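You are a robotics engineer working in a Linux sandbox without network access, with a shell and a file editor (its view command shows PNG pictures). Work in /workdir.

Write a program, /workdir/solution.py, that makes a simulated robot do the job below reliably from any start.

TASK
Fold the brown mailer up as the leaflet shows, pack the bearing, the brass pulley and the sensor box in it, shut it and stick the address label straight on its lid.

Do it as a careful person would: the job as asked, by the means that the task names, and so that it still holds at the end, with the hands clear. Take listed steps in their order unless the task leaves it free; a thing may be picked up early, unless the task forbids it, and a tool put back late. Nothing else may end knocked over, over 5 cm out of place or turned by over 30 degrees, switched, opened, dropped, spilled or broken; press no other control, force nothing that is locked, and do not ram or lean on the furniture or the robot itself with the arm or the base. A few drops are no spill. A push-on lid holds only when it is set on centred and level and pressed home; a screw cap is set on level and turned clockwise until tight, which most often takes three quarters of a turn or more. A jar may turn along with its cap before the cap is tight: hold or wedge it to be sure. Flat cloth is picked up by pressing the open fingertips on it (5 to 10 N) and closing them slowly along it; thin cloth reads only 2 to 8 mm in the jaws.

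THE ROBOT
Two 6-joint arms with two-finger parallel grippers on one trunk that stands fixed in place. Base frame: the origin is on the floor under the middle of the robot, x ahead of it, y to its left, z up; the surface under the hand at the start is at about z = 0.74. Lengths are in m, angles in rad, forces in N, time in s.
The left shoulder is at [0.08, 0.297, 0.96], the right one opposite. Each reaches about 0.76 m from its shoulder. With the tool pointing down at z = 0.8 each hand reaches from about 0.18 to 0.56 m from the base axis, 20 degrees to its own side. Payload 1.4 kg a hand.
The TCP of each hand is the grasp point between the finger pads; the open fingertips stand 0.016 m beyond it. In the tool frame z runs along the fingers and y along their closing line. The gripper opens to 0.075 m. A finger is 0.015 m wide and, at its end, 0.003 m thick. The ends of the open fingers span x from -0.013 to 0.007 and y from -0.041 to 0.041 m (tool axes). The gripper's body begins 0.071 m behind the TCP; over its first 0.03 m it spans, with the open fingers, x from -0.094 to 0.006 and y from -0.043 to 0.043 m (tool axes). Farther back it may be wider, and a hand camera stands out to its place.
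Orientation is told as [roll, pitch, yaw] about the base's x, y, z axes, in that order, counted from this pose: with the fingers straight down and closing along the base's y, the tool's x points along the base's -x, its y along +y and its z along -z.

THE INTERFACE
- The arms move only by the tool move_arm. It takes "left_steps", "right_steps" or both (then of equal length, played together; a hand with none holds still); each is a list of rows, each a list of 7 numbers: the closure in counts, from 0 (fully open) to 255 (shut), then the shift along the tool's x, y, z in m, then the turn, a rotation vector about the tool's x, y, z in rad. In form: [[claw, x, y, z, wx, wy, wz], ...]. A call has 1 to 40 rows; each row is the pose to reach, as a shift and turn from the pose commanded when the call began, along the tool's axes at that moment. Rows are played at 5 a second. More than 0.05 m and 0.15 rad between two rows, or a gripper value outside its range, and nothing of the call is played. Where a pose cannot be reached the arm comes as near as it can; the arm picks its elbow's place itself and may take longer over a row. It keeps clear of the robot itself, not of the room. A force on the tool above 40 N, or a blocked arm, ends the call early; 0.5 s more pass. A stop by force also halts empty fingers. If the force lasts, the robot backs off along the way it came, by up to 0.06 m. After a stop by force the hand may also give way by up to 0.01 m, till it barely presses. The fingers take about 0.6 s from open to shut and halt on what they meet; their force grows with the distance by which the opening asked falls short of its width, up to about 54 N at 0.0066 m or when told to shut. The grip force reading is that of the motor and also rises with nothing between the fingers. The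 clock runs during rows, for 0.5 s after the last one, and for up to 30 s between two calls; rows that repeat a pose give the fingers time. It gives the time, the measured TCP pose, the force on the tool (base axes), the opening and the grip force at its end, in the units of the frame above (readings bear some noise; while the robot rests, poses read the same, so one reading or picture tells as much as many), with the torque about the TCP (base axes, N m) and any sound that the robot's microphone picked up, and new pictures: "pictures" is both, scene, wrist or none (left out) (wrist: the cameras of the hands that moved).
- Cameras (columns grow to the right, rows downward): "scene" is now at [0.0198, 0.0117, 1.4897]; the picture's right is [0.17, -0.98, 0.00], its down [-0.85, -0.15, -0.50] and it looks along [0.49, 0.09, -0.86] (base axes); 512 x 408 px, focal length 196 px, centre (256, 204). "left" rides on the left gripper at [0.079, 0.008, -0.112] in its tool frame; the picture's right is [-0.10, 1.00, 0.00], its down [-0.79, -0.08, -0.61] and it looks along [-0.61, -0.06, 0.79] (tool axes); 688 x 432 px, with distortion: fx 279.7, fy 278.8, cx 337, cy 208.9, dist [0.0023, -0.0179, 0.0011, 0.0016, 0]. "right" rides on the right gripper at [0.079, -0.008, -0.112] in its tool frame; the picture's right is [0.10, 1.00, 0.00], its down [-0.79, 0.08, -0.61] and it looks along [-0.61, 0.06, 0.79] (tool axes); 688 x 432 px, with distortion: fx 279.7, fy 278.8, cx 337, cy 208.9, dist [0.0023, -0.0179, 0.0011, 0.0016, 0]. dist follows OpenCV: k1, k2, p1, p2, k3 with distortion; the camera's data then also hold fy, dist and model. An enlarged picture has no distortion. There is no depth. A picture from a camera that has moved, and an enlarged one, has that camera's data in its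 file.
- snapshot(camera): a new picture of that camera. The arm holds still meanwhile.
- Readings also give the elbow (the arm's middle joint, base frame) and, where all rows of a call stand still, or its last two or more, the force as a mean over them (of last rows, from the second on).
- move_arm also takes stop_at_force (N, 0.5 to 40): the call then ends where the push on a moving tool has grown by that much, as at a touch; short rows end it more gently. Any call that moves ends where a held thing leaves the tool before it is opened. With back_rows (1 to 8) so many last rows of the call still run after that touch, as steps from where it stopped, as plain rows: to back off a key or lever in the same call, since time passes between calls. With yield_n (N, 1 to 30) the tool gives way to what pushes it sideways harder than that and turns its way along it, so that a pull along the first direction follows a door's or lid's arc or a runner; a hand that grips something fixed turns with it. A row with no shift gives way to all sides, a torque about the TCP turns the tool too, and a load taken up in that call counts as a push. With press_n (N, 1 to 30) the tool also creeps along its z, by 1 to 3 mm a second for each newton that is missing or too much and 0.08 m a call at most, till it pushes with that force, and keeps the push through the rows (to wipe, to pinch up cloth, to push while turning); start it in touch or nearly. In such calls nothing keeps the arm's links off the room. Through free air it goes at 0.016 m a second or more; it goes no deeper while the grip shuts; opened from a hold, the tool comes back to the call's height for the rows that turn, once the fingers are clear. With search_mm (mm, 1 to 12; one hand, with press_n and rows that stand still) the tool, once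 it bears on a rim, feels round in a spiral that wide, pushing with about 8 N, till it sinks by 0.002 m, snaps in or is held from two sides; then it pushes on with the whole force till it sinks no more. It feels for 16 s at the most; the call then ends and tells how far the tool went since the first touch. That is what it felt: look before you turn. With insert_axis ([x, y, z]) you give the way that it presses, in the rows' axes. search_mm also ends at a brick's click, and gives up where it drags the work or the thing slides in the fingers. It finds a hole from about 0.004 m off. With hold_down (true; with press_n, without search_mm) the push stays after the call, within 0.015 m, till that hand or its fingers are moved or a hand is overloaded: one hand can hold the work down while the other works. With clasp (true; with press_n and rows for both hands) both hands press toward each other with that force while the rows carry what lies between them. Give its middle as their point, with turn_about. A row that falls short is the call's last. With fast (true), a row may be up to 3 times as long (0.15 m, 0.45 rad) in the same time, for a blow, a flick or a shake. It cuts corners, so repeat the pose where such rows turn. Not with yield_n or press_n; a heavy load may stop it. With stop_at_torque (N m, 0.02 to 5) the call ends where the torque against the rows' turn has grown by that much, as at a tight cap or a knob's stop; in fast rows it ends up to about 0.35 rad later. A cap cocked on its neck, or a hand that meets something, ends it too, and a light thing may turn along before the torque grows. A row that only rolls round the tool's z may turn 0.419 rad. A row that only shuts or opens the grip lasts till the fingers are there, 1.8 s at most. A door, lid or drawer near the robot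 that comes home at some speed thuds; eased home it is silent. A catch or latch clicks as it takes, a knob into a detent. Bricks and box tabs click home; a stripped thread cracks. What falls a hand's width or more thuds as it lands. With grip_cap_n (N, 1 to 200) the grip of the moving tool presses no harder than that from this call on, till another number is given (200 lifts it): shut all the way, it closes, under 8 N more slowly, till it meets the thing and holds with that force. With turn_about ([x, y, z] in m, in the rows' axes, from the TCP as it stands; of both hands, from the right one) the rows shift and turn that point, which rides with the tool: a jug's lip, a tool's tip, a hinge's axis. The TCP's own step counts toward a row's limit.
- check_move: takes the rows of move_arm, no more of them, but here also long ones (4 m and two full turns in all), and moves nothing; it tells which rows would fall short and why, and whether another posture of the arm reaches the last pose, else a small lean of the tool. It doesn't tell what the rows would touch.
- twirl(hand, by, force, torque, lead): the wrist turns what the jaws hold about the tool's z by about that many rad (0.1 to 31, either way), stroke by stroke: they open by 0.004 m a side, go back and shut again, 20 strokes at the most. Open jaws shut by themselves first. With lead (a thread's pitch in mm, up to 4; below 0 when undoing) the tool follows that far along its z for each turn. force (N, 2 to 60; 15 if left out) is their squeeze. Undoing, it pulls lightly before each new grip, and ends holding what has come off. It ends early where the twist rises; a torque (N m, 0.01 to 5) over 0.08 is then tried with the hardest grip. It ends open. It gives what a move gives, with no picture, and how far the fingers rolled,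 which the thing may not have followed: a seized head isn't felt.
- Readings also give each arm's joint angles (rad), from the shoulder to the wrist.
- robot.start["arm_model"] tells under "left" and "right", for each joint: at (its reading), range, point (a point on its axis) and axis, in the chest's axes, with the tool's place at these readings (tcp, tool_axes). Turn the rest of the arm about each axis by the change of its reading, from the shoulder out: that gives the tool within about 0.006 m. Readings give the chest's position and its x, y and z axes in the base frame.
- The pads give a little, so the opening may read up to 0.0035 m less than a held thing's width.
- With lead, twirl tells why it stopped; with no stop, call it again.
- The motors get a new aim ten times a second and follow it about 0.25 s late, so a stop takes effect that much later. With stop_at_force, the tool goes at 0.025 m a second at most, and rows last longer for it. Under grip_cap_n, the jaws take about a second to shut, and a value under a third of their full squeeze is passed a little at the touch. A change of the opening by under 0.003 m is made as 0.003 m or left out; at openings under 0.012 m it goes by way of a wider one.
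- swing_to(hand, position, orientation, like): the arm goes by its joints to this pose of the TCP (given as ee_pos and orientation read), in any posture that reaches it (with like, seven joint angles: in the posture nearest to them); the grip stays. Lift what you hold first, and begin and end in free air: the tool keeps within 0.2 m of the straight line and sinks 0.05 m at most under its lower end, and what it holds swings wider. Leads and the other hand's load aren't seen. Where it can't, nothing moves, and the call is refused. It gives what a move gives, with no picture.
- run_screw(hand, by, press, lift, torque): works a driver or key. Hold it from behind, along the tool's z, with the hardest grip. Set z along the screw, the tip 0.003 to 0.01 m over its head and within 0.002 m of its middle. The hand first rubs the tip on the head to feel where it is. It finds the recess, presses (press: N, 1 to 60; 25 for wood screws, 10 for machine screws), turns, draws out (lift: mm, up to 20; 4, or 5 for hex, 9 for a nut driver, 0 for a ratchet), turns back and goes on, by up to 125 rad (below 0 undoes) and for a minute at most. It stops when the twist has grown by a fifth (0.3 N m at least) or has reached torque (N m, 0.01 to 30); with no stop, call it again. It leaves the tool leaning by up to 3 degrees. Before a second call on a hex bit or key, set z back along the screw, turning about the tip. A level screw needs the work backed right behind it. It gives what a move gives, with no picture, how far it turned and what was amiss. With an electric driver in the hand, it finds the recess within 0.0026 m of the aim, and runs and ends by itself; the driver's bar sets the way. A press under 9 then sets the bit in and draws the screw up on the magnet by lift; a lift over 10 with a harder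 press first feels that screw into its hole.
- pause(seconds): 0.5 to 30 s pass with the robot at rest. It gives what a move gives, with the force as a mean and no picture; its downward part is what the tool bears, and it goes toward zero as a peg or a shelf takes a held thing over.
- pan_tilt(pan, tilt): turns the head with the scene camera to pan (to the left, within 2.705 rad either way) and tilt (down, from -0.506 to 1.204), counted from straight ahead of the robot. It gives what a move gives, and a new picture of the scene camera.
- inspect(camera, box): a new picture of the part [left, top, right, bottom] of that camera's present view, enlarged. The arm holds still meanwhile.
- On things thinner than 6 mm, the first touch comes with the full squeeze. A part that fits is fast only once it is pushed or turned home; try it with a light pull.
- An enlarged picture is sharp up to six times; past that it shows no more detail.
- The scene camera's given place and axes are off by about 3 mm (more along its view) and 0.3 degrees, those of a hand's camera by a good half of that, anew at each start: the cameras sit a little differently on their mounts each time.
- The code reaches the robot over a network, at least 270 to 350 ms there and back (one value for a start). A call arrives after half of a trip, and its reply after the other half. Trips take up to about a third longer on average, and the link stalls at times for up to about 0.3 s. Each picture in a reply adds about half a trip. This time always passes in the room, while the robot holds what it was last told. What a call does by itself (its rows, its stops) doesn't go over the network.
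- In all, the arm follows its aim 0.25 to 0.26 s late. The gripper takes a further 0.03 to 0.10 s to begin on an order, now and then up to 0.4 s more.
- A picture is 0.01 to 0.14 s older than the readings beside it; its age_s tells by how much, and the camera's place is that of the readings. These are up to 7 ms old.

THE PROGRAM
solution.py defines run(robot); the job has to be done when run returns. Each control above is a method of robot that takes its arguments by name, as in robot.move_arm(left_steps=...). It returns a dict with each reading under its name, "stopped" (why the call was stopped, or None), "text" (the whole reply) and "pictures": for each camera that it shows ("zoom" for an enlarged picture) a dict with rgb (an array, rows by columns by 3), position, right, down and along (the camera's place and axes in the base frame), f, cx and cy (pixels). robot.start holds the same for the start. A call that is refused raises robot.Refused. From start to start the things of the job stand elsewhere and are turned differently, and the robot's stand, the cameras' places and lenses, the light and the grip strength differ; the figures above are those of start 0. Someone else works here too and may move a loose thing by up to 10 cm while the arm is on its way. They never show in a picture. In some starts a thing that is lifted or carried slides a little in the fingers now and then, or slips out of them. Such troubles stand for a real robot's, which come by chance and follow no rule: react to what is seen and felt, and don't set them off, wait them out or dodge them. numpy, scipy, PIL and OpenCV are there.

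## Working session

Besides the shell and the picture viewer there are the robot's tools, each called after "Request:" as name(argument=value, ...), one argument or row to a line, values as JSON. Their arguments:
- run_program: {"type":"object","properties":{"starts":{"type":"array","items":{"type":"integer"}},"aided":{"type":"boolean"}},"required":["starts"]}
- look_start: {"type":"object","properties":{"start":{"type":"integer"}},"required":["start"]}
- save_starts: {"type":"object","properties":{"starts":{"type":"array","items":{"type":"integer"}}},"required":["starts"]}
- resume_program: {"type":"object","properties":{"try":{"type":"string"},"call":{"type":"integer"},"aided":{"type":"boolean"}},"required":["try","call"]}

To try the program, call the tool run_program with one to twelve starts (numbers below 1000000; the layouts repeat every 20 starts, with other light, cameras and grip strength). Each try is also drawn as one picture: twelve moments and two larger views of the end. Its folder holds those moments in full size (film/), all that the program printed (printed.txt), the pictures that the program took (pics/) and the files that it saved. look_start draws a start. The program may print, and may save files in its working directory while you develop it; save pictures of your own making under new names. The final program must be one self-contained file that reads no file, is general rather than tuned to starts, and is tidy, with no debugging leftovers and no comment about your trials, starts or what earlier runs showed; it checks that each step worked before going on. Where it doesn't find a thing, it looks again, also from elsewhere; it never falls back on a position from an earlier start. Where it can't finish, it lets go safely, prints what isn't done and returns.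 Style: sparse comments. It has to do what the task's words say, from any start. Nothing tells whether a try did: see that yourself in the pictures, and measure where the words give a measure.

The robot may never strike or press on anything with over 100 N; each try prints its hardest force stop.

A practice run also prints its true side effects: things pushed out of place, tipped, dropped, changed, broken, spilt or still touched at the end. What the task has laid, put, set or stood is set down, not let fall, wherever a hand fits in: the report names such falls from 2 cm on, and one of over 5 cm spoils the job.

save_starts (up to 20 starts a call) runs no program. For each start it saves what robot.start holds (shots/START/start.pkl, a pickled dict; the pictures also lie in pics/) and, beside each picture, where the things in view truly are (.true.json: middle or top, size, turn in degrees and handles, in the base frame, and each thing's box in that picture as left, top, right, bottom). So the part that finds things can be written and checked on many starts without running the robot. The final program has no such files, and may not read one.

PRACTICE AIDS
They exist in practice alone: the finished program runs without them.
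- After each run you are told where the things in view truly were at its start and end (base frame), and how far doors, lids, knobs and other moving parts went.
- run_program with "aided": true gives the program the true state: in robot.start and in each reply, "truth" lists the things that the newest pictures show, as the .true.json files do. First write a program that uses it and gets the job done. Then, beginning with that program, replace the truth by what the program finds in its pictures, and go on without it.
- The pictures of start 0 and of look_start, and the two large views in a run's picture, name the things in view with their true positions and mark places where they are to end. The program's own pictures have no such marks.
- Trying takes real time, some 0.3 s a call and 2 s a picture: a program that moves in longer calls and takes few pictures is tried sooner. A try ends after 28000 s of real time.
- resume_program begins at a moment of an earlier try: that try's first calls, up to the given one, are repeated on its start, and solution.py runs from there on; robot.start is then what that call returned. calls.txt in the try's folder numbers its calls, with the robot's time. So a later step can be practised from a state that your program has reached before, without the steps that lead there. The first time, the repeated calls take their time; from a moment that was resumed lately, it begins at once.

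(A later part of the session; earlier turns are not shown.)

```bash
cd /workdir; cat src/c_fold.py
```

```text
# ---------------------------------------------------------------- folding

def polar(angle):
    return np.array([np.cos(angle * DEG), np.sin(angle * DEG)])


def span(a, b, step):
    return np.linspace(a, b, int(np.ceil(abs(b - a) / step)) + 1)


def blend(t, keys):
    return np.array([np.interp(t, list(keys), column) for column in zip(*keys.values())])


class Folder:
    """Folds the mailer. Places are in mm: toward the hand's own side, toward the lid, and up."""

    def __init__(self, arms, box):
        self.arms, self.box = arms, box
        self.rise = {h: 0.0 for h in HANDS}

    def axes(self, h):
        return self.box.R * [-SIDE[h], 1, 1]

    def place(self, h, at, R, gap, push, finger):
        """The aim that puts the middle of the fingertips, or the tip toward `finger`, at this place."""
        M = self.axes(h)
        lever = np.zeros(3) if finger is None else R[:, 1] * np.sign(R[:, 1] @ M @ finger) * gap * MM / 2
        p = self.box.centre + M @ at * MM + Z * self.rise[h]
        return Aim(p - lever, R, gap * MM, M @ push, np.cross(lever, M @ push))

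    def aim(self, h, at, pose, gap=0, push=(0, 0, 0), finger=None):
        """pose: the camera's turn from the front to the hand's own side, then the leans to that side and the front."""
        yaw, out, front = np.array(pose) * DEG
        lean = self.axes(h) @ [np.tan(out), 1e-9 - np.tan(front), 0]
        R = tool(self.box.yaw + np.pi / 2 - SIDE[h] * yaw, lean, np.arctan(np.linalg.norm(lean)))
        corner = max(4 * R[2, 0], -6 * R[2, 0]) + 2.5 * abs(R[2, 1])
        return self.place(h, at + corner * Z, R, gap, push, finger)

    def slanted(self, h, at, up, edge, push=(0, 0, 0), gap=0, finger=None):
        """Fingers that slant along `up`, their pads along `edge` and the camera away from it."""
        M, up = self.axes(h), unit(up)
        x = M @ unit((up @ edge) * up - edge)
        return self.place(h, at, np.column_stack([x, np.cross(x, M @ up), -M @ up]), gap, push, finger)

    def touched(self, h, sunk=3):
        """Takes the height at which the fingertip bears as the true one."""
        a = self.arms.aim[h]
        self.rise[h] += np.clip(self.arms.pose(h)[0][2] - a.p[2] - sunk * MM - 0.1 * MM * a.push[2], -8 * MM, 8 * MM)

    def hold(self, h, u, v, pose, force=18):
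        a = self.aim(h, (u, v, 2.6), pose)
        return [a.but(Z * z * MM) for z in (70, 22, 11, 7, 3.5, 0)] + [a.but(push=-Z * f) for f in (1, 2, 4, force)]

    def land(self, h, at, pose, gap=0, finger=None):
        a = self.aim(h, (*at, 0), pose, gap, finger=finger)
        return ([a.but(Z * z * MM) for z in (70, 22, 11, 7, 3.5, 0, -3)]
                + [self.aim(h, (*at, -3), pose, gap, (0, 0, -f), finger) for f in (1, 2, 4)])

    def clear(self, h, by=0.07):
        a = self.arms.aim[h].but(push=0 * Z, twist=0 * Z)
        return [a, a.but(Z * by)]

    def pry(self, h, hinge, length, pose, thrust, lift, angle):
        """Presses a pad on the edge of a flat panel and turns the panel up by friction."""
        A = self.arms
        hinge = np.array([*hinge, 0.0])

        def at(t, out=0.0, push=(0, 0), spin=(0, 0)):
            c, s = polar(t)
            radial, across = s * Z + c * X, c * Z - s * X
            f = -push[0] * X - push[1] * Z - spin[0] * radial + spin[1] * across
            return self.aim(h, hinge + (length + out) * radial, pose, 70, f, X)

        def turning(angles):
            return [at(t, spin=(thrust * (1 - t / 300), lift * min(1, 0.15 + t / 12))) for t in angles]

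        first = 390 / length
        for attempt in range(5):
            if attempt:
                A.go({h: [at(12), at(12, 11)] + self.land(h, (hinge + (length + 11) * X)[:2], pose, 70, X)[2:]})
            self.touched(h)
            way = [at(0, s, (f, 5)) for s, f in ((10, 1), (10, 2), (8, 3), (4, 3.5), (0, 3.5), (0, 4.5))]
            way += [at(0, 0, (f, 5)) for f in span(5.5, max(5.5, thrust), 2)]
            way += [at(0, 0, (thrust, down)) for down in (3, 1, 0)]
            A.go({h: way + turning(first * np.array([0.12, 0.37, 0.62, 1]))})
            self.note('edge', h, OTHER[h])
            if (at(0).p - A.pose(h)[0]) @ self.axes(h) @ X < 0.022:
                break
        return turning(span(1.6 * first, angle, 0.9 * first)), [at(angle - 8, spin=(thrust / 3, lift / 3)), at(angle - 15, 2), at(angle - 15, 14)]

    def pinch(self, h, grip, wide, force):
        """Comes from the side to a panel that has been turned up a little, and shuts the jaws on it."""
        side, under = self.axes(h) @ X, grip.R[:, 1] * SIDE[h]
        way = [grip.but(side * u * MM + Z * z * MM - under * 0.008, gap=wide * MM + 0.016)
               for u, z in ((36, 30), (36, 8), (34, 0), (22, 0), (10, 0))]
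        self.arms.go({h: way + [grip.but(gap=wide * MM)] + [grip] * 5}, grip_cap_n=force)

    def on_ear(self, h, wall, push=0.0):
        """The aim for jaws that hold a front ear, with the front wall at this angle."""
        c, s = polar(wall)
        t, n = np.array([0, -c, s]), np.array([0, s, c])
        up = unit([0.64 - 0.12 * s, 0.2, 0.75])
        w = unit(up - (up @ t) * t)
        return self.slanted(h, (85, -51.5, 1.3) + 36 * t + 17 * w, up, -t, push * (n - 0.5 * X))

    def front_wall(self, h):
        """Turns up an ear and lifts the front wall by it."""
        A, o = self.arms, OTHER[h]
        pose = (-5, 7, 4)
        A.go({h: [self.aside(h)] + self.land(h, (144, -72), pose, 70, X), o: self.hold(o, 36, -24, (50, 32, -4), 21)})
        up, off = self.pry(h, (85, -72), 48.3, pose, 6, 3, 48)
        A.go({h: up + up[-1:] + off})
        self.pinch(h, self.on_ear(h, 0), 24, 18)
        self.note('ear pinched', h, o, look=(85, -70))
        way = [self.on_ear(h, t, min(7, t / 3)) for t in span(6, 56, 7)]
        A.go({h: way + way[-1:]})
        self.note('lifted', h, o, look=(85, -70))
        free = self.on_ear(h, 24).but(gap=0.024)
        A.go({h: [self.on_ear(h, 38, 2), self.on_ear(h, 24), free, free, free.but(-free.R[:, 2] * 0.04)]}, grip_cap_n=200)

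    def on_wall(self, h, wall, gap=0, push=(0, 0), depth=24, u=72):
        """The aim for jaws astride the end of the front wall, the outer pad on its top edge."""
        t, n = np.array([0, *polar(180 - wall)]), np.array([0, *polar(90 - wall)])
        hand = np.array([0, *polar(180 - max(wall, 72))])
        slant = np.interp(wall, (40, 76), (32, 41)) * DEG
        p = (u, -51.5, 1.3) + 54 * t - depth * hand - 1.3 * n * (gap > 0)
        return self.slanted(h, np.maximum(p, (0, -200, 6)), np.cos(slant) * hand + np.sin(slant) * X, -X, (0, *push), gap, -Y)

    def front_over(self, h):
        """Gets behind the front wall, pushes it up, then grips it and bends it over."""
        A, o = self.arms, OTHER[h]
        if not A.aim[o].push.any():
            A.go({o: self.hold(o, 36, -24, (50, 32, -4), 21)})
        start = self.on_wall(h, 15, 70).but(-self.axes(h) @ Y * 0.012)
        way = [self.aim(h, (115, -85, 80), (45, 28, 8), 70), start.but(Z * 0.055), start.but(Z * 0.015), start]
        way += [self.on_wall(h, 18, 70, (2, 0)), self.on_wall(h, 20, 70, (5, 1))]
        for t in span(26, 76, 8):
            thrust, across = np.interp(t, (35, 70), (4.5, 0)), np.interp(t, (20, 34, 76), (1.5, 4.5, 5.5))
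            push = across * polar(90 - t) - thrust * polar(180 - t)
            way.append(self.on_wall(h, t, np.interp(t, (30, 76), (70, 34)), push, np.interp(t, (35, 76), (20, 24))))
        A.go({h: way + way[-1:]})
        self.note('pushed', h, o, look=(0, -51))
        A.go({h: [self.on_wall(h, 76, 20, (4, 0)), self.on_wall(h, 78, 0, (2, -1))] + [self.on_wall(h, 80, 0, (0, -3))] * 4})
        self.note('gripped', h, o, look=(0, -51))
        A.go({o: self.clear(o, 0.03) + [self.aside(o)]})
        way = [self.on_wall(h, t, 0, (0, -5)).but(twist=-0.3 * self.box.u) for t in span(86, 144, 8)]
        A.go({h: way + way[-1:]})
        self.note('bent', h, look=(0, -51))
        free = self.on_wall(h, 82).but(gap=0.03)
        way = [self.on_wall(h, t, 0, (0, -3)) for t in span(130, 82, 12)]
        A.go({h: way + [free, free, free.but(Z * 0.05)]})
        self.note('released', h, look=(0, -51))

    def on_wing(self, h, wall, push=(0, 0)):
        """The aim for jaws that hold a wing, with the back wall and the lid at this angle."""
        t = np.array([0, *polar(min(wall * 1.04, 137))])
        up = unit([0.66, -0.28, 0.7])
        p = np.array([77, *((51.5, 1.3) + 53 * polar(wall))]) + 58 * t + 30 * unit(up - (up @ t) * t) - 8 * up
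        return self.slanted(h, p, up, t, (0, *push))

    def press_wall(self, h, wall, force=0.0, above=0.0):
        """The aim for a fingertip on the outside of the back wall, bent far over."""
        v, z = (51.5, 1.3) + 43 * polar(wall) + 1.3 * polar(wall - 90)
        return self.aim(h, (45, v, z + above), (90, 28, -15), 0, (0, *(force * polar(max(wall, 154) + 90))))

    def crease_back(self, h):
        """Presses the back wall down so far that it springs back nearly upright; this hand follows with the wing."""
        A, o = self.arms, OTHER[h]
        beside = self.aim(o, (145, 15, 65), (30, 32, -8))
        A.go({o: self.clear(o, 0.02) + [beside, self.press_wall(o, 131, 0, 35), self.press_wall(o, 131, 0, 5)]})
        wall, force, way = 135, 7.0, [(132, 1), (135, 3), (138, 5)]
        for _ in range(8):
            way += [(min(wall + 8, 158), force)] * 2
            A.go({h: [self.on_wing(h, t, (0, -2)) for t, _ in way], o: [self.press_wall(o, t, f) for t, f in way]})
            tip = (A.pose(o)[0] - self.press_wall(o, 180).p) @ self.box.R / MM + (0, -43, 1.3)
            wall, way = 180 - np.arctan2(tip[2] - 2, -tip[1]) / DEG, []
            self.note('wall %.0f r %.0f force %.1f' % (wall, np.hypot(*tip[1:]), force), h, o, look=(0, 51))
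            if wall > 150:
                break
            force += 1.5
        A.go({h: [self.on_wing(h, t, (0, -2.5)) for t in (150, 143, 136, 136, 136)],
              o: [self.press_wall(o, 150, 6), self.press_wall(o, 143, 2), self.press_wall(o, 133), self.press_wall(o, 133, 0, 35), beside]})
        A.go({o: [self.aside(o)]})

    def back_wall(self, h):
        """Turns up a wing of the lid, and by it bends the back wall over."""
        A, o = self.arms, OTHER[h]
        pose = (-10, 6, 18)
        A.go({h: self.land(h, (133, 166), pose, 70, X), o: self.clear(o, 0.04) + self.hold(o, 55, 150, (35, 24, 24))})
        up, off = self.pry(h, (77, 166), 45, pose, 6.5, 3.5, 55)
        A.go({h: up + up[-1:] + off})
        self.pinch(h, self.on_wing(h, 0), 28, 14)
        self.note('wing pinched', h, o)
        A.go({o: self.clear(o, 0.05) + self.hold(o, 40, 5, (80, 21, 3), 21)})
        way = [self.on_wing(h, t, min(3.5, t / 6) * polar(90 + t)) for t in span(6, 74, 10)]
        A.go({h: way + [self.on_wing(h, t) for t in (62, 50, 38)]})
        A.go({o: self.clear(o, 0.06) + self.hold(o, 132, -5, (-15, 32, 6), 22)})
        self.note('moved', h, o)
        way = [self.on_wing(h, t, t / 32 * polar(np.interp(t, (0, 105, 136), (90, 195, 265)))).but(-Z * 0.004 * (t < 110))
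               for t in span(50, 136, 10)]
        A.go({h: way + way[-1:]})
        self.note('wall 136', h, o, look=(0, 51))
        self.crease_back(h)
        way = [self.on_wing(h, t, (0, (90 - t) / 15)) for t in span(126, 90, 12)]
        free = way[-1].but(gap=0.03)
        A.go({h: way + [free, free, free.but(-free.R[:, 2] * 0.05)]}, grip_cap_n=200)
        self.note('released', h, o, look=(0, 51))

    def steady(self, h, box=None, depth=26, u=56):
        """Grips the front wall, slides the mailer to a new place and presses it down there."""
        def at(wall, gap=0, down=0):
            return self.on_wall(h, wall, gap, (0, -down), depth, u)
        wide = at(82).but(gap=0.04)
        way = [self.aside(h), wide.but(Z * 0.05), wide] + [at(82)] * 4
        self.box = box or self.box
        self.arms.go({h: way + [at(84)] * 2 + [at(86, 0, 4), at(88, 0, 16)]}, step=0.02)

    def aside(self, h):
        return self.aim(h, (165, -20, 110), (30, 15, 8))

    def sweep(self, h, end, poses, back):
        """Sweeps an ear of the back (end 1) or front (end -1) wall through the angles that the poses are given for."""
        A, first, last = self.arms, min(poses), max(poses)

        def at(t, r=36, push=0.0):
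            u, v = (85, 56 if end > 0 else 53) + r * polar(-t) + 4 * polar(90 - t)
            f = push * polar(-90 - t)
            return self.aim(h, (u, v * end, 19 if end > 0 else 14), blend(t, poses), 0, (f[0], f[1] * end, 0))

        side, start = self.axes(h) @ X, at(first, 42)
        A.go({h: [start.but(side * 0.04 + Z * 0.06), start.but(side * 0.03 + Z * 0.01), start]})
        way = [at(t, 38, max(0, t / 110, (t - 110) / 16)) for t in span(first + 20, last, 15)]
        A.go({h: way + way[-1:]})
        self.note('ear over', h, look=(85, 0))
        way = [at(t) for t in span(last - 20, back, 20)]
        A.go({h: way + [way[-1].but(side * 0.04 + Z * 0.05)]})
        self.note('ear free', h, look=(85, 0))

    def ears(self, h):
        """Folds both ears of a side in; the back one takes two strokes, as the hand has to get round the wing."""
        self.sweep(h, 1, {-30: (5, 55, 24), 30: (0, 55, 30), 95: (-10, 58, 28)}, 65)
        self.sweep(h, -1, {-30: (55, 28, 18), 0: (55, 28, 18), 75: (75, 32, 10), 156: (82, 45, -5)}, 75)
        self.sweep(h, 1, {20: (90, 47, 43), 60: (90, 44, 34), 120: (90, 41, 26), 156: (90, 41, 30)}, 75)

    def upright(self, h):
        """Pulls the back wall upright by its ear."""
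        def at(wall, gap=0, push=0, u=85):
            v, z = (51.5, 1.3) + 30 * polar(wall) + 25 * polar(wall + 90)
            return self.aim(h, (u, v, z - 3), (0, 0, 0.6 * wall - 8), gap, (0, -push / 4, -push)).but(twist=self.box.u * push / 35)
        A = self.arms
        wide = at(72, 50, u=88)
        A.go({h: [wide.but(Z * 0.06 - self.box.v * 0.02), wide.but(Z * 0.02), wide, at(72, 20)] + [at(72)] * 4}, grip_cap_n=200)
        A.go({h: [at(77, 0, 3), at(83, 0, 6), at(89, 0, 9)] + [at(94, 0, 11)] * 3})
        self.note('ear down', h, look=(85, 0))
        free = at(90, 30)
        A.go({h: [at(90, 0, 3), at(90)] + [free] * 3 + [free.but(Z * 0.05 - self.box.v * 0.03)]})
        self.note('let go', h, look=(85, 0))

    def let_go(self, h, gap=0.03, by=0.07):
        a = self.arms.aim[h].but(push=0 * Z, twist=0 * Z)
        self.arms.go({h: [a] + [a.but(gap=gap)] * 3 + [a.but(-a.R[:, 2] * by, gap=gap), self.aside(h)]}, grip_cap_n=200)

    def side_top(self, h, thrust=4.5):
        """Turns up the inner wall of a side and bends it well over."""
        A, v, pose = self.arms, -30, (-6, 6, 20)
        A.go({h: self.land(h, (212, v), pose, 70, X)})
        way = self.pry(h, (125, v), 75.5, pose, thrust, 2, 30)[0]
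        way += [self.aim(h, (u, v, z), pose, 70, (-f, 0, 0), X) for u, z, f in ((170, 42, 2), (150, 44, 1.5), (128, 44, 1.5), (112, 41, 1))]
        way += [self.aim(h, (105, v, 34), pose, 70, (-0.5, 0, -1), X)] * 2
        A.go({h: way})
        self.note('top bent', h, look=(120, 0))
        A.go({h: [self.aim(h, (u, v, z), pose, 70, finger=X) for u, z in ((118, 52), (140, 70), (165, 85))] + [self.aside(h).but(gap=OPEN)]})
        self.note('top free', h, look=(120, 0))

    def side_wall(self, h):
        """Shovels the outer wall up, then squeezes the inner wall down over the ears till its tab is in the slot."""
        A, v = self.arms, -20

        def at(u, z, out, gap, push=(0, 0)):
            return self.aim(h, (u, v, z), (0, out, 22), gap, (push[0], 0, push[1]), X)

        way = [at(185, 50, 42, 75)] + self.land(h, (160, v), (0, 42, 22), 75, X)[1:]
        A.go({h: way})
        self.touched(h)
        way = [at(u, 0, 42, 75, (-f, -1.5)) for u, f in ((156, 1), (150, 2), (144, 3), (140, 4), (139, 5))]
        for t in (3, 7, 12, *span(19, 92, 10)):
            thrust, across = np.interp(t, (20, 60), (5, 0.5)), np.interp(t, (0, 25, 90), (0.5, 3, 4))
            u, z = (88.3, 1.3) + np.interp(t, (10, 50), (50, 43)) * polar(t) + 2 * polar(t - 90)
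            way.append(at(u, z, 42, 75, across * polar(t + 90) - thrust * polar(t)))
        A.go({h: way + way[-1:]})
        self.note('side up', h, look=(85, 0))

    def side_down(self, h):
        """Squeezes the inner wall down over the ears, then drags it lower till its tab clicks into the slot."""
        A, v = self.arms, -20

        def at(u, z, out, gap, push=(0, 0)):
            return self.aim(h, (u, v, z), (0, out, 22), gap, (push[0], 0, push[1]), X)

        A.go({h: [at(90, z, out, gap, (-f, -d)) for z, out, gap, f, d in (
            (44, 40, 56, 4, 0), (44, 34, 44, 4, 0), (40, 27, 42, 3.5, 0.5), (35, 20, 40, 3, 1.5), (26, 10, 38, 2, 3), (18, 2, 36, 1, 3))]})
        A.clicked, over = False, self.on_side(h, 30, z=70)
        for attempt in range(3):
            A.go({h: [self.on_side(h, 30, 0, 19, -10)] * 2 + [self.on_side(h, 0, 0, 19, -10)] * 5
                  + [self.on_side(h, 0, 0, 19, out) for out in (-4, 3, 3, 0, 0)]}, grip_cap_n=200)
            self.note('squeezed', h, look=(85, 0))
            if A.gap(h) < 0.012:
                way = [self.on_side(h, 0, 7 + roll / 2, 19, -roll).but(twist=SIDE[h] * self.box.v * roll / 8.5) for roll in (4, 8, 12, 15, 15, 15)]
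                A.go({h: way})
                self.note('rolled', h, look=(85, 0))
                eased = self.on_side(h, 0, 3, 19, -12)
                A.go({h: [eased, eased.but(gap=0.012), self.on_side(h, 20, 0, 19, -10), self.on_side(h, 30, 0, 19, -8), self.on_side(h, 30), over]})
                for u in (82, 78, 86):
                    if not A.clicked:
                        self.press_side(h, u)
                if A.clicked:
                    return
                A.go({h: [over]})
        raise Failed('a side wall does not latch')

    def press_side(self, h, u):
        """Presses the top of a side wall down with a fingertip."""
        a, via = self.aim(h, (u, -6, 56), (90, 4, 4)), self.aim(h, (85, -26, 85), (60, 8, 24))
        self.arms.go({h: [via, a.but(Z * 0.025), a.but(Z * 0.012)]})
        self.arms.settle(h)
        way = [a.but(Z * z * MM) for z in (7, 3, 0)] + [a.but(push=-Z * f) for f in (2, 5, 10, 15, 20, 24, 27, 27)]
        self.arms.go({h: way}, resume=0)
        self.note('top pressed', h, look=(85, 0))
        self.arms.go({h: [a, a.but(Z * 0.025), via]})

    def on_side(self, h, gap=0, down=0, z=26, out=0):
        return self.aim(h, (85 - out / 2, -20, z), (0, out, 22), gap, (0, 0, -down))

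    def hold_side(self, h, box=None):
        """Grips a finished side wall, slides the mailer to a new place and presses it down there."""
        over = [] if self.arms.aim[h].push.any() else [self.on_side(h, 30, z=70)]
        self.arms.go({h: over + [self.on_side(h, 30)] + [self.on_side(h)] * 5}, grip_cap_n=200)
        self.box = box or self.box
        way = [self.on_side(h, 0, f).but(twist=SIDE[h] * self.box.v * f / 30) for f in (0, 0, 4, 12)]
        self.arms.go({h: way}, step=0.02)

    def by_wing(self, h, u, v, gap, push=(0, 0, 0), z=110):
        """The aim for jaws that come from the side, astride the upright lid; the left ones pass under the tuck flap."""
        up, edge = ((0.83, 0.03, 0.56), -Z) if h == 'left' else ((0.76, -0.03, 0.65), Z)
        return self.slanted(h, (u, 53 + v, z), up, edge, push, gap)

    def hold_lid(self, h):
        way = [self.aside(h), self.by_wing(h, 150, 0, 44, z=150), self.by_wing(h, 125, 0, 44), self.by_wing(h, 56, 0, 44)]
        self.arms.go({h: way + [self.by_wing(h, 56, 0, 0)] * 6 + [self.by_wing(h, 56, 0, 0, (0, 0, -7))]}, grip_cap_n=200)

    def wing(self, h):
        """Sweeps a wing forward with one finger till it is inside the jaws."""
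        path = (145, 22, 0, 0), (113, 20, 0, 0), (112, 0, 0, 1), (108, -18, 1, 2), (96, -30, 1.5, 1.5), (78, -33, 2, 0), (64, -31, 2, -0.5), (52, -27, 2, 0)
        self.arms.go({h: [self.by_wing(h, 145, 0, 54, z=125)] + [self.by_wing(h, u, v + 27, 54, (-inward, -forward, 0)) for u, v, inward, forward in path]})
        self.note('wing over', h, OTHER[h], look=(85, 50))

    def first_wing(self, h):
        """Squeezes the wing so far that it springs back square."""
        A = self.arms
        self.wing(h)
        A.go({h: [self.by_wing(h, 51, -7, 17, (-1, 0, 0))] * 5}, grip_cap_n=200)
        A.go({h: [self.by_wing(h, u, -8, 44, z=z) for u, z in ((52, 110), (56, 110), (85, 110), (110, 125))] + [self.aside(h)]})
        self.note('wing free', h, OTHER[h], look=(85, 50))

    def last_wing(self, h):
        """Folds the second wing while the other hand holds the tuck flap, then holds the lid through it."""
        A, o = self.arms, OTHER[h]
        way = [self.aside(o).but(Z * 0.09)] + [self.on_lid(o, 89, along, 0, gap) for along, gap in ((165, 36), (112, 36))]
        A.go({o: way + [self.on_lid(o, 89, 112)] * 5 + [self.on_lid(o, 89, 112, push=(-8, 0))]})
        self.note('flap pinched', h, o, look=(0, 50))
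        A.go({h: [self.by_wing(h, 56, 0, gap) for gap in (0, 30, 44, 44)]})
        self.wing(h)
        A.go({h: [self.by_wing(h, 51, -7, 17, (-1, 0, 0))] * 2 + [self.by_wing(h, 52, -1.3, 0)] * 4 + [self.by_wing(h, 52, -1.3, 0, (0, 0, -7))]})
        self.note('wing squeezed', h, o, look=(85, 50))
        A.go({o: [self.on_lid(o, 89, along, 0, gap) for along, gap in ((112, 0), (112, 30), (112, 30), (165, 30))]})

    def on_lid(self, h, lid, along, over=0.0, gap=0, push=(0, 0), lean=None, finger=None):
        """The aim for jaws at the lid's far edge; `lid` is its slope, `along` and `over` count from its hinge."""
        t, n = np.array([0, *polar(180 - lid)]), np.array([0, *polar(90 - lid)])
        hand = t if lean is None else np.array([0, *polar(90 + lean)])
        return self.slanted(h, (-10, 52.3, 54.5) + along * t + over * n, hand + 0.85 * X, -X, push[0] * t + push[1] * n, gap, finger)

    def flap(self, h):
        """Pushes the tuck flap over with one finger while the other hand holds the lid, and stays on it."""
        A, o = self.arms, OTHER[h]
        held, rest = A.aim[o], A.pose(o)[0]
        force, t, r, give = 6.5, 0.0, 38.0, 0.0

        def at(angle, force):
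            up, front = r * polar(angle)
            return self.on_lid(h, 89, 100 + up, 3 - front - give, 54, force * polar(-90 - angle), finger=-Y)

        def against(way):
            return [held.but(push=held.push - self.box.v * f, twist=self.box.u * f * 0.06) for f in (a.push @ self.box.v for a in way)]

        start = self.on_lid(h, 89, 100 + r, 18, 54, finger=-Y)
        A.go({h: [start.but(Z * 0.032), start]})
        A.settle(h)
        way = [at(0, 2), at(0, 4.5)]
        for _ in range(18):
            way += [at(min(t + ahead, 112), force) for ahead in (6, 12, 12)]
            A.go({h: way, o: against(way)})
            give = np.clip(2 * (rest - A.pose(o)[0]) @ self.box.v / MM, -6, 10)
            tip = (A.pose(h)[0] - self.on_lid(h, 89, 100, 3 - give, 54, finger=-Y).p) / MM
            tip = np.array([tip[2], -tip @ self.box.v - 0.3 * force])
            was, t, way = t, np.arctan2(tip[1], tip[0]) / DEG, []
            r = np.clip(np.linalg.norm(tip), 33, 38)
            self.note('flap %.0f r %.0f give %.0f force %.1f' % (t, np.linalg.norm(tip), give, force), h, o, look=(0, 50))
            force = min(force + np.clip((was + 13 - t) / 8, -1.2, 1.5), 15)
            if t > 97:
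                break
        way = [self.on_lid(h, 89, along, 1.5, gap, (-share * force, 0), finger=Y) for along, gap, share in
               ((89, 44, 0.85), (88, 38, 0.8), (85, 33, 0.7), (82, 29, 0.5), (82, 26, 0.3), (82, 26, 0.15), (82, 26, 0.1))]
        A.go({h: way, o: [held]}, grip_cap_n=200)
        self.note('flap held', h, o, look=(0, 50))

    def shut(self, h):
        """Squeezes the tuck flap, lowers the lid by it and lets the flap spring out behind the front wall."""
        A = self.arms
        o = OTHER[h]
        A.go({o: [self.by_wing(o, u, -5, gap) for u, gap in ((52, 0), (52, 14), (52, 14), (75, 16), (100, 20), (135, 20))] + [self.aside(o)]})
        self.note('flap squeezed', h, look=(0, 50))
        way = [self.on_lid(h, t, 82, 1.5, 26, finger=Y).but(push=-Z * 4, twist=self.box.u * 0.15) for t in span(84, 37, 10)]
        A.go({h: way + way[-1:]})
        self.note('lowered', h, look=(0, 0))
        A.go({h: [self.on_lid(h, t, 81, 1.3, gap, (0, -3), lean, Y) for t, lean, gap in
                  ((31, 55, 26), (26, 55, 26), (22, 53, 26), (18, 50, 27), (18, 50, 27))]})
        self.note('entered', h, look=(0, 0))
        A.go({h: [self.on_lid(h, t, 80, 1.3, gap, (0, -3.5), lean, Y) for t, lean, gap in ((17, 35, 33), (15, 15, 46), (13, 8, 56))]})
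        self.note('unrolled', h, look=(0, 0))
        A.go({h: [self.on_lid(h, t, 80, 1.3, 56, (0, -f), 8, Y) for t, f in ((10, 5), (4, 7), (0, 9), (-1, 10), (-1, 10))]})
        self.note('home', h, look=(0, 0))
        way = [self.on_lid(h, 0, 80, 1.3, 56, (0, -f), 8, Y) for f in (6, 3, 1.5, 0)]
        A.go({h: way + [way[-1].but(Z * z * MM) for z in (3, 6, 10, 15, 22, 32, 50, 100)]})
        self.note('off', h, look=(0, 0))

    def press_lid(self, h):
        a = self.aim(h, (0, -36, 51), (90, 25, 5))
        way = [a.but(Z * z * MM) for z in (70, 45, 35, 28, 22, 16, 11, 7, 3.5, 0)] + [a.but(push=-Z * f) for f in (2, 4, 7, 7, 3, 1.5, 0)]
        self.arms.go({h: way + [a.but(Z * z * MM) for z in (3, 6, 10, 15, 20, 30, 40, 70)]})

    def shove(self, box):
        """Pushes the mailer on to a new place with a fingertip of each hand on its front wall."""
        def way(h, places):
            return [self.aim(h, (60, v, z), (90, 22, 8)) for v, z in places]
        ways = {h: [self.aside(h)] + way(h, ((-76, 90), (-74, 32), (-58, 30))) for h in HANDS}
        self.box = box
        self.arms.go({h: ways[h] + way(h, ((-57, 30), (-57, 30), (-72, 32), (-75, 90))) + [self.aside(h)] for h in HANDS}, step=0.02)
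```

```bash
cd /workdir; cat src/e_job.py
```

```text
# ---------------------------------------------------------------- the job

STANDING = {'front': 76, 'back': 86}
FORMED = {'front': 90, 'back': 89, 'front ear': 90, 'back ear': 90, 'outer': 90, 'top': 90, 'inner': 90}
SURE = {'bearing': 0.7, 'pulley': 0.62, 'sensor box': 0.68, 'label': 0.75}


class Job(Folder):
    def __init__(self, robot):
        super().__init__(Arms(robot), None)
        self.robot, self.cal = robot, Calibration(self.arms)
        self.folds, self.things = {}, {}

    def travel(self, ends, height=0.11, **options):
        solids = self.solids(*SHAPES) + self.standing() if self.things else []
        return self.arms.go({h: route(h, self.arms.aim[h], a, height, solids) + [a] for h, a in ends.items()}, 0.047, 0.143, **options)

    def solids(self, *but):
        label = self.things['label']
        return [self.leaflet, Solid(label.at(0, 31), label.yaw, (60, 70), 0, 76)] + [
            self.things[name] for name in SHAPES if name in self.things and name not in but]

    # ---- looking

    def look(self, *free):
        """Finds the mailer again; gives the share of its outline that was seen."""
        view = self.eye.zoom(self.box.at(0, 30, 20), 0.24)
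        box = search_mailer(view, self.box, self.folds, 0.11, 30)
        folds = scan_folds(view, box, self.folds, free)
        if any(abs(folds[name] - self.folds.get(name, 0)) > 15 for name in free):
            box = search_mailer(view, self.box, folds, 0.11, 30)
            folds = scan_folds(view, box, folds, free)
        box, folds, seen = fit_mailer(view, box, folds, free)
        self.note_look(box, folds, seen, free)
        if seen > 0.25:
            self.box, self.folds = box, folds
        return seen

    def seek(self, view, name, centre, reach, packed=False):
        turning = name not in ('bearing', 'pulley')
        place = spot(view, name, centre, reach, 0.002, np.arange(0, 360, 10 if turning else 360) * DEG, packed)[1]
        score, place = spot(view, name, place.centre, 0.008, 0.0007, place.yaw + (np.arange(-7, 8) * DEG if turning else np.zeros(1)), packed)
        return score, Part(name, place.centre, place.yaw) if name in SHAPES else place

    def find(self, *names):
        """Searches the table for these things."""
        best = dict.fromkeys(names, (0, None))
        for x, y, radius in ((0.45, 0.24, 0.29), (0.45, -0.26, 0.29), (0.33, 0.25, 0.2), (0.6, 0.25, 0.2), (0.45, 0, 0.2)):
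            missing = [name for name in names if best[name][0] < SURE[name] + 0.06]
            if missing:
                view = self.eye.zoom(np.array([x, y, TABLE]), radius)
            for name in missing:
                best[name] = max(best[name], self.seek(view, name, np.array([x, y]), radius), key=lambda b: b[0])
        for name, (score, place) in best.items():
            self.note_thing(name, score, place)
            if score < SURE[name]:
                raise Failed(f'the {name} cannot be found')
            self.things[name] = place

    def survey(self):
        self.travel(PARK, 0.2)
        self.eye = Eye(self.robot)
        wide = self.eye.wide
        self.find_mailer()
        foot = find_leaflet(wide)
        self.leaflet = Solid(foot.at(0, 40), foot.yaw, (195, 40), 0, 300)
        self.front = table_edge(wide, np.array([0.42, 0, TABLE]), -X)[0]
        self.left = table_edge(wide, np.array([0.42, 0.3, TABLE]), Y)[1]
        self.find(*SURE)

    def calibrate(self, poses):
        """Shows the flat blank to both hand cameras."""
        A = self.arms
        x, y = np.clip(self.box.at(0, 50)[:2], (0.33, -0.1), (0.41, 0.1))
        for dx, dy, z, yaw, lean in poses:
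            aims = {h: Aim([x + dx, y + dy * s, TABLE + z], tool(-yaw * DEG * s, Y * s, lean * DEG), OPEN) for h, s in SIDE.items()}
            A.go({h: [a] for h, a in aims.items()}, 0.045, pictures='wrist')
            for h in HANDS:
                self.cal.add(h, View(A.reply['pictures'][h]), self.box)
                A.aim[h] = Aim(*A.pose(h), OPEN)

    def measure_arms(self):
        self.calibrate([(0, 0.10, 0.13, 20, 9), (0, 0.13, 0.12, 70, 0), (-0.03, 0.11, 0.15, 45, 9)])
        if min(map(self.cal.count, HANDS)) < 2:
            self.travel(PARK)
            self.look()
            self.calibrate([(0.02, 0.10, 0.15, 30, 0), (-0.03, 0.14, 0.13, 60, 9), (-0.04, 0.09, 0.12, 5, 9)])
        if min(map(self.cal.count, HANDS)) < 2:
            raise Failed('the hand cameras do not see the flat mailer')

    # ---- making room

    def choose_places(self):
        """Where the mailer is to lie for each run of steps, and what that leaves of the table."""
        F, fixed = Folder, self.solids(*SHAPES)
        sides = {h: [(F.ears, h), (F.upright, h), (F.side_top, h), (F.side_wall, h), (F.side_down, h)] for h in HANDS}
        runs = {'walls': (Rehearsal({}, (F.front_wall, 'right'), (F.front_over, 'right'), (F.back_wall, 'right')), 0.355, 0.03, 0.09),
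                'right': (Rehearsal(STANDING, (F.steady, 'left'), *sides['right']), 0.405, 0.03, 0.1),
                'left': (Rehearsal(STANDING, (F.hold_side, 'right'), *sides['left']), 0.405, -0.01, 0.1)}
        self.places = {name: run.best_place(x, y, fixed, self.front + edge, (0, -8, 8, 14) if name == 'walls' else (0,))
                       for name, (run, x, y, edge) in runs.items()}
        self.places['lid'] = Box((0.41, 0.015), -90 * DEG)
        goal = self.places['walls'].at(*MIDDLE)
        self.pivot = max((goal + d for d in grid(0.08, 0.01).reshape(-1, 3) if (goal + d)[0] > self.front + 0.1),
                         key=lambda p: min(SWEEP + 0.01, *(s.beside(p) for s in fixed)) - np.linalg.norm(p - goal) / 10)
        path = self.blank_path(wrap(self.places['walls'].yaw - self.box.yaw), True)
        self.busy = np.vstack([runs[name][0].points(self.places[name]) for name in runs]
                              + [moved(box, rim_points({})) for box in path])

    def packing_room(self, name, parts):
        """The room for taking this part as packing needs it, with those that are packed later still there."""
        box, part, order = self.places['lid'], parts[name], list(PACKING)
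        solids = [parts[other] for other in order[order.index(name) + 1:] if other in parts] + self.solids(*SHAPES)
        space = part.best_grip(solids + [Solid(box.at(0, 15), box.yaw, (140, 75), 0, 260)], PACKING[name][:1])[0]
        return min(space, part.centre[1] - box.centre[1] - 0.2, part.distance(self.busy) - 0.015)

    def parking_spot(self, name, grip, stay):
        """A part's place out of the way, and the grip's yaw there."""
        others, options = self.solids(name), []
        for x, y in itertools.product(np.arange(max(0.3, self.front + 0.05), 0.57, 0.02), np.arange(0.3, min(self.left - 0.055, 0.47), 0.02)):
            part = Part(name, (x, y))
            free = min(min(s.beside(part.centre) for s in others) - 0.06, part.distance(self.busy) - 0.015)
            options.append((min(free, 0.025) - abs(x - {'bearing': 0.38, 'pulley': 0.44, 'sensor box': 0.5}[name]) / 15 - y / 25, x, y))
        best = (-np.inf, None, None)
        for _, x, y in sorted(options, reverse=True)[:25]:
            yaws = np.array([0, 20, -20, 45, -45, 90, -90, 180, 160, 200]) * DEG
            space, yaw = max((min(0.012, room('left', Part(name, (x, y)).grip(yaw, *grip[1:]), others)) - k / 1e4, yaw) for k, yaw in enumerate(yaws))
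            parts = {**stay, name: Part(name, (x, y), yaw)}
            best = max(best, (min([space] + [self.packing_room(n, parts) for n in parts]), parts[name], yaw), key=lambda b: b[0])
            if best[0] > 0.009:
                break
        return best[1:]

    def fetch(self, name, leans, askew=False):
        """Takes the part with the left hand and lifts it; gives the grip."""
        A, h = self.arms, 'left'
        for _ in range(6):
            part = self.things[name]
            space, (yaw, *grip) = part.best_grip(self.solids(name) + self.standing(), leans, askew)
            self.travel({h: part.grip(yaw, *grip, 0.055), 'right': PARK['right']}, 0.055)
            A.settle(h, within=0.003, tries=1)
            score, seen = self.seek(self.cal.correct(h, View(self.robot.snapshot(camera=h)['pictures'][h])), name, part.centre, 0.03)
            self.note_thing(name, score, seen, 'space %.0f grip %s' % (space * 1000, np.round([yaw / DEG, *grip], 2)))
            turned = 0 if part.round else wrap(seen.yaw - part.yaw, np.pi)
            if score > 0.45 and np.linalg.norm(seen.centre - part.centre) < 0.018 and abs(turned) < 0.2:
                a = seen.grip(yaw + turned, *grip)
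                A.go({h: [a.but(Z * 0.032)]})
                A.settle(h, tries=1)
                A.go({h: [a]}, step=0.012)
                A.settle(h, tries=1)
                A.go({h: [a.but(gap=0)] * 7}, grip_cap_n=40 if part.round else 25)
                self.note('shut', h)
                A.go({h: [a.but(Z * 0.036, gap=0)]}, step=0.012)
                A.settle(h, within=0.003)
                self.note('lifted', h)
                if self.holds(part):
                    return (yaw, *grip)
                A.go({h: [a.but(Z * 0.004, gap=0)] + [a.but(Z * 0.004)] * 3 + [a.but(Z * 0.06)]}, step=0.015)
            self.travel({h: PARK[h]})
            self.find(name)
        raise Failed(f'the {name} cannot be picked up')

    def holds(self, part):
        return -0.008 < self.arms.gap('left') - part.width < 0.004

    def standing(self):
        box, lid = Solid(self.box.centre, self.box.yaw, (90, 55), 0, 57), Solid(self.box.at(0, 53), self.box.yaw, (122, 4), 0, 210)
        return [] if self.folds.get('back', 0) < 45 else [box] if self.folds.get('lid', 0) > 60 else [box, lid]

    def park(self, name, stay):
        """Sets a part aside where packing can take it."""
        A, h = self.arms, 'left'
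        grip = self.fetch(name, (15, 0, 28, 42, 52, -12, -25), True)
        part, yaw = self.parking_spot(name, grip, stay)

        def at(z, gap=0):
            return part.grip(yaw, *grip[1:3], gap, z * MM)

        self.travel({h: at(36)}, 0.04, resume=0)
        A.settle(h, within=0.003, tries=1)
        held, wide = self.holds(part), min(OPEN, part.width + 0.02)
        self.note('parked %s %s' % (np.round(part.centre[:2], 2), held), h)
        A.go({h: [at(z) for z in (25, 14, 8, 4, 0, -3, -6, -6)] + [at(-3, wide)] * 4 + [at(20, wide), at(55, wide)]})
        self.things[name] = part

    def clear_table(self):
        for _ in range(4):
            parts = {name: self.things[name] for name in PACKING}
            stay = {name: part for name, part in parts.items() if self.packing_room(name, parts) > 0.004}
            if len(stay) == len(parts):
                return
            while len(stay) < len(parts):
                name = max((n for n in parts if n not in stay), key=lambda n: min(0.008, parts[n].best_grip(self.solids(n), (15, 42, -25))[0]) + parts[n].centre[1] / 100)
                self.park(name, stay)
                stay[name] = self.things[name]
            self.travel(PARK)
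            self.find(*PACKING)
            if all(np.linalg.norm(self.things[name].centre - stay[name].centre) < 0.015 for name in stay):
                return

    def blank_path(self, turn, last):
        """Places of the blank as it is turned by this much, and taken to where it is folded if that is the last turn."""
        goal = self.places['walls']
        stops = [self.box]
        if abs(turn) > 20 * DEG or not last:
            stops += [Box(self.pivot - Box((0, 0), yaw).at(*MIDDLE), yaw) for yaw in self.box.yaw + turn * np.array([0.1, 0.9 if last else 1])]
        stops += [Box(goal.centre, self.box.yaw + turn)] if last else []
        path = [self.box]
        for a, b in zip(stops, stops[1:]):
            far = np.linalg.norm(b.at(*MIDDLE) - a.at(*MIDDLE)) + 0.16 * abs(b.yaw - a.yaw)
            path += [between(a, b, t) for t in span(0, 1, 0.06 / (far + 1e-6))[1:]]
        return path

    def slide_blank(self):
        """Cages the blank between two fingertips and slides it toward its place."""
        A, turn, options = self.arms, wrap(self.places['walls'].yaw - self.box.yaw), []
        for part in [turn] + [np.sign(turn) * a * DEG for a in (95, 70, 45, 20, 0) if a * DEG < abs(turn) - 0.2]:
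            path = self.blank_path(part, part == turn)
            if part == turn or len(path) > 3:
                options.append((*best_cage(path, self.solids(), self.front), path))
            if options[-1][0] > 0.008:
                break
        score, cage, path = max(options, key=lambda o: o[0])
        if cage is None:
            raise Failed('the flat mailer cannot be slid into place')
        self.note('cage %.0f turn %.0f of %.0f %s' % (score * 1000, (path[-1].yaw - path[0].yaw) / DEG, turn / DEG, [(c[0][0][:2], c[1]) for c in cage.values()]))

        rise = dict.fromkeys(HANDS, 0.0)

        def tip(h, box, out=0.0, push=(0, 0, 0)):
            (at, outward), pose = cage[h]
            return fingertip(h, box.at(*at + out * outward), *pose).but(Z * rise[h] * (1 - 0.6 * path.index(box) / len(path)), push=push)

        def squeeze(h, box):
            return 1.5 * unit(tip(OTHER[h], box).p - tip(h, box).p) - 3 * Z

        above = {h: tip(h, path[0], 20) for h in HANDS}
        self.travel({h: a.but(Z * 0.025) for h, a in above.items()})
        A.settle(*HANDS, within=0.002)
        A.go({h: [a.but(Z * z * MM) for z in (15, 10, 6, 3, 0, -3)] + [a.but(push=-Z * f) for f in (2, 3.5, 3.5)] for h, a in above.items()})
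        self.note('landed', *HANDS)
        rise = {h: np.clip(A.pose(h)[0][2] - a.p[2], -0.008, 0.008) for h, a in above.items()}
        A.go({h: [tip(h, path[0], out, squeeze(h, path[0]) - 1.5 * path[0].R @ cage[h][0][1]) for out in (17, 10, 4, 0, 0)] for h in HANDS})
        self.note('seated', *HANDS)
        ways = {h: [tip(h, b, 0, squeeze(h, b) + 1.8 * units(tip(h, b).p - tip(h, a).p)) for a, b in zip(path, path[1:])] for h in HANDS}
        if A.go({h: way + way[-1:] for h, way in ways.items()}, step=0.018, resume=0):
            self.note('slid', *HANDS)
            A.go({h: [A.aim[h].but(0.8 * np.clip(A.aim[h].p - A.pose(h)[0], -0.015, 0.015) * (1, 1, 0))] * 2 for h in HANDS}, resume=0)
            self.note('trimmed', *HANDS)
        out = {h: MM * path[-1].R @ cage[h][0][1] for h in HANDS}
        ends = {h: A.aim[h].but(p=A.pose(h)[0], push=0 * Z) for h in HANDS}
        A.go({h: [a.but(out[h] * k + Z * z * MM) for k, z in ((4, -2), (10, 2), (14, 6), (16, 14), (16, 40))] for h, a in ends.items()})
        self.box = path[-1]

    def find_mailer(self):
        """Searches the whole table for the flat blank."""
        self.box = search_mailer(self.eye.zoom(np.array([0.42, 0, TABLE]), 0.6), Box((0.42, 0), 0), {}, 0.3, 180)
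        if self.look() < 0.4:
            raise Failed('the flat mailer cannot be found')

    def in_place(self, slack):
        goal = self.places['walls']
        return (abs(self.box.centre - goal.centre) < np.array([0.011, 0.022, 1]) + slack * 0.003).all() and abs(wrap(self.box.yaw - goal.yaw)) < (5 + slack) * DEG

    def place_blank(self):
        for attempt in range(7):
            self.travel(PARK)
            if self.look() < 0.4:
                self.find_mailer()
            if self.in_place(attempt):
                return
            self.slide_blank()
        raise Failed('the flat mailer cannot be slid into place')

    def refine_arms(self):
        self.calibrate([(-0.02, 0.10, 0.07, 5, 9), (-0.04, 0.13, 0.05, 50, 22), (0.02, 0.14, 0.06, 80, 8)])

    # ---- folding

    def stand_aside(self, *hands):
        self.arms.go({h: self.clear(h, 0.04) + [self.aside(h)] for h in hands})

    def raise_front(self):
        h = 'right'
        self.stand_aside(*HANDS)
        for _ in range(5):
            if self.look('front', 'right front ear') < 0.4 or self.folds['front'] < 12 and not self.in_place(8):
                self.folds = {}
                self.place_blank()
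                self.travel({h: self.aside(h) for h in HANDS})
                continue
            if self.folds['front'] > 55:
                self.folds['front'] = 74
                return
            if self.folds['front'] < 12:
                self.front_wall(h)
                self.folds.update({'front': 25, 'right front ear': 28})
            else:
                self.front_over(h)
                self.folds['front'] = 74
            self.arms.go({h: [self.aside(h)]})
        raise Failed('the front wall does not stay up')

    def raise_back(self):
        for _ in range(2):
            self.back_wall('right')
            self.folds.update({'back': 86, 'right wing': 30})
            self.stand_aside(*HANDS)
            self.look('back', 'lid', 'right wing')
            if self.folds['back'] > 65:
                return
        raise Failed('the back wall does not stay up')

    def fold_ears(self, h):
        self.ears(h)
        self.folds.update({f'{h} front ear': 88, f'{h} back ear': 88})
        self.arms.go({h: [self.aside(h)]})
        self.look('back', 'lid', f'{h} wing')
        if self.folds['back'] < 78:
            self.upright(h)
            self.arms.go({h: [self.aside(h)]})
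            self.look('back', 'lid', f'{h} wing')

    def fold_side(self, h):
        for thrust in (4.5, 6, 7, 5):
            self.side_top(h, thrust)
            self.folds.update({f'{h} top': 55, f'{h} inner': 25})
            self.look(f'{h} top')
            if self.folds[f'{h} top'] > 30:
                break
        self.side_wall(h)
        self.side_down(h)
        self.folds.update({f'{h} outer': 90, f'{h} top': 90, f'{h} inner': 90})

    def take_front(self):
        self.steady('left', self.places['right'])
        self.folds['front'] = 88
        self.look('back', 'lid')

    def change_hands(self):
        self.let_go('left')
        self.look('back', 'lid')
        self.hold_side('right', self.places['left'])
        self.look('back', 'lid')

    def set_for_packing(self):
        self.stand_aside('left')
        self.hold_side('right', self.places['lid'])
        self.let_go('right')
        self.folds.update(FORMED)
        self.look('back', 'lid', 'left outer', 'right outer')

    # ---- packing

    def stow(self, name):
        """Takes the held part into the mailer and sets it down there."""
        A, h, part = self.arms, 'left', self.things[name]
        lean, entry, *path, end = PACKING[name]

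        def at(place, z, gap=0):
            return Part(name, self.box.at(*place)).grip(self.box.yaw + np.pi / 2, lean, 0, gap, CARD + z * MM)

        self.travel({h: at((-215, entry[1] - 18), 34)}, 0.04, resume=0)
        self.note('beside', h)
        if not self.holds(part):
            return
        A.go({h: [at((-170, entry[1] - 18), 74), at((entry[0] - 20, entry[1] - 14), 74), at(entry, 66)]}, step=0.025, resume=0)
        A.settle(h)
        self.note('over', h)
        if self.holds(part):
            A.go({h: [at(entry, 12)]}, step=0.012)
            A.settle(h)
            A.go({h: [at(place, 12) for place in (*path, end, end)]}, step=0.008)
            self.note('there', h)
            A.go({h: [at(end, z) for z in (7, 3, 0, -3, -5, -5)]})
            self.note('down', h)
            wide = part.width + 0.008
            way = [at(end, -4, wide)] * 4 + [at(end, 14, wide), at((end[0] * 0.7, end[1] - 14), 40, wide), at((end[0] * 0.6, min(end[1], 0) - 30), 80, wide)]
            A.go({h: way}, step=0.015)

    def packed(self, name):
        score, place = self.seek(self.eye.zoom(self.box.at(0, 0, 20), 0.12), name, self.box.centre, 0.07, True)
        self.note_thing(name, score, place, 'at %s' % np.round((place.centre - self.box.centre) @ self.box.R / MM)[:2])
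        return score > 0.4

    def pack(self, name):
        for _ in range(4):
            self.fetch(name, PACKING[name][:1])
            self.stow(name)
            self.travel({'left': PARK['left']}, 0.07)
            self.look('lid')
            if self.packed(name):
                del self.things[name]
                return
            self.find(name)
        raise Failed(f'the {name} cannot be packed')

    # ---- the lid and the label

    def fold_wings(self):
        self.travel({h: self.aside(h) for h in HANDS})
        self.hold_lid('left')
        self.note('lid held', 'left')
        self.first_wing('right')
        self.last_wing('left')

    def lid_angle(self, h):
        """Looks at the lid from the side with a hand camera."""
        a = self.aim(h, (170, -10, 85), (90, 30, 0), 75)
        self.arms.go({h: [a.but(Z * 0.05), a, a]}, pictures='wrist')
        view = self.cal.correct(h, View(self.arms.reply['pictures'][h]))
        folds = scan_folds(view, self.box, self.folds, ['lid'])
        box, folds, seen = fit_mailer(view, self.box, folds, ['lid'])
        self.note_look(box, folds, seen, ['lid'])
        return folds['lid']

    def close_lid(self):
        self.shut('right')
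        self.folds.update({'lid': 90, 'flap': 90, 'left wing': 90, 'right wing': 90})
        self.stand_aside('right')
        self.look()
        if self.lid_angle('right') < 86:
            self.stand_aside('right')
            self.press_lid('right')
            self.stand_aside('right')
            self.look()
            self.lid_angle('right')

    def take_label(self):
        A, h, label = self.arms, 'right', self.things['label']
        solids = self.standing() + [self.leaflet, Solid(label.at(0, 47), label.yaw, (60, 54), 0, 75)]

        def at(slope, back=0.0):
            a = on_label(label.at(0, -28, 74.5), label.v, slope, 28)
            return a.but(-a.R[:, 2] * back)

        slope = max(range(10, 46, 5), key=lambda t: min(0.006, room(h, at(t), solids), room(h, at(t, 0.035), solids)) - abs(t - 20) / 1e4)
        self.note('slope %d room %.0f' % (slope, 1000 * room(h, at(slope, 0.035), solids)))
        self.travel({h: at(slope, 0.035)}, 0.1)
        A.settle(h)
        A.go({h: [at(slope)]}, step=0.012, pictures='wrist')
        A.settle(h)
        self.note('at label', h)
        held = at(slope).but(gap=0)
        A.go({h: [held] * 6}, grip_cap_n=20)
        A.go({h: [held.but(Z * 0.015)]}, step=0.005)
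        A.go({h: [held.but(Z * 0.06 - label.v * 0.02)]}, step=0.01, pictures='wrist')
        self.note('label up', h)

    def lay_label(self):
        A, h, o, way = self.arms, 'right', 'left', self.box.v
        far = self.box.at(18, 41, 54)

        def at(slope, gap=0, back=0):
            a = on_label(far + 0.069 * (np.sin(slope * DEG) * Z - np.cos(slope * DEG) * way) - way * back * MM, way, 24, gap)
            return a.but(-a.R[:, 1] * gap * MM / 2)

        self.travel({h: at(29).but(Z * 0.04)}, 0.12)
        A.go({h: [at(29).but(Z * 0.014)]}, pictures='wrist')
        A.settle(h)
        self.eye.zoom(self.box.at(0, 0, 54), 0.1)
        A.go({h: [at(29), at(20), at(12), at(12)]}, step=0.005)
        self.note('label down', h)
        pin = self.aim(o, (-18, 22, 54), (90, 33, -5))
        A.go({o: [self.aside(o)] + [pin.but(Z * z * MM) for z in (60, 22, 11, 7, 3.5, 0)] + [pin.but(push=-Z * f) for f in (1, 2, 4, 10)]})
        A.go({h: [at(12, 12)] * 4 + [at(12, 12, 40)]}, step=0.005)
        self.note('label free', h, o)
        A.go({h: [at(12, 12, 45).but(self.box.u * 0.13 + Z * 0.03)]})
        self.travel({h: PARK[h].but(gap=0.012)})
        self.eye.zoom(self.box.at(0, 0, 54), 0.1)

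    def rub_label(self):
        h, way = 'left', []
        for u, vs in ((-18, (22, 0, -16, -30)), (-1, (-30, -10, 12, 34)), (-35, (34, 12, -10, -30))):
            for v in vs:
                a = self.aim(h, (u, v, 54), (90, 30, -5))
                way += [a.but(Z * 0.012), a.but(Z * 0.003), a.but(push=-Z * 3), a.but(push=-Z * 6), a, a.but(Z * 0.012)]
        self.arms.go({h: self.clear(h, 0.012) + way})
        self.travel(PARK)
        self.look()
        score, place = self.seek(self.eye.zoom(self.box.at(0, 0, 54), 0.12), 'stuck label', self.box.centre, 0.06)
        self.note_thing('stuck label', score, place, 'at %s askew %.1f' % (np.round((place.centre - self.box.centre) @ self.box.R / MM)[:2], wrap(place.yaw - self.box.yaw) / DEG))
```

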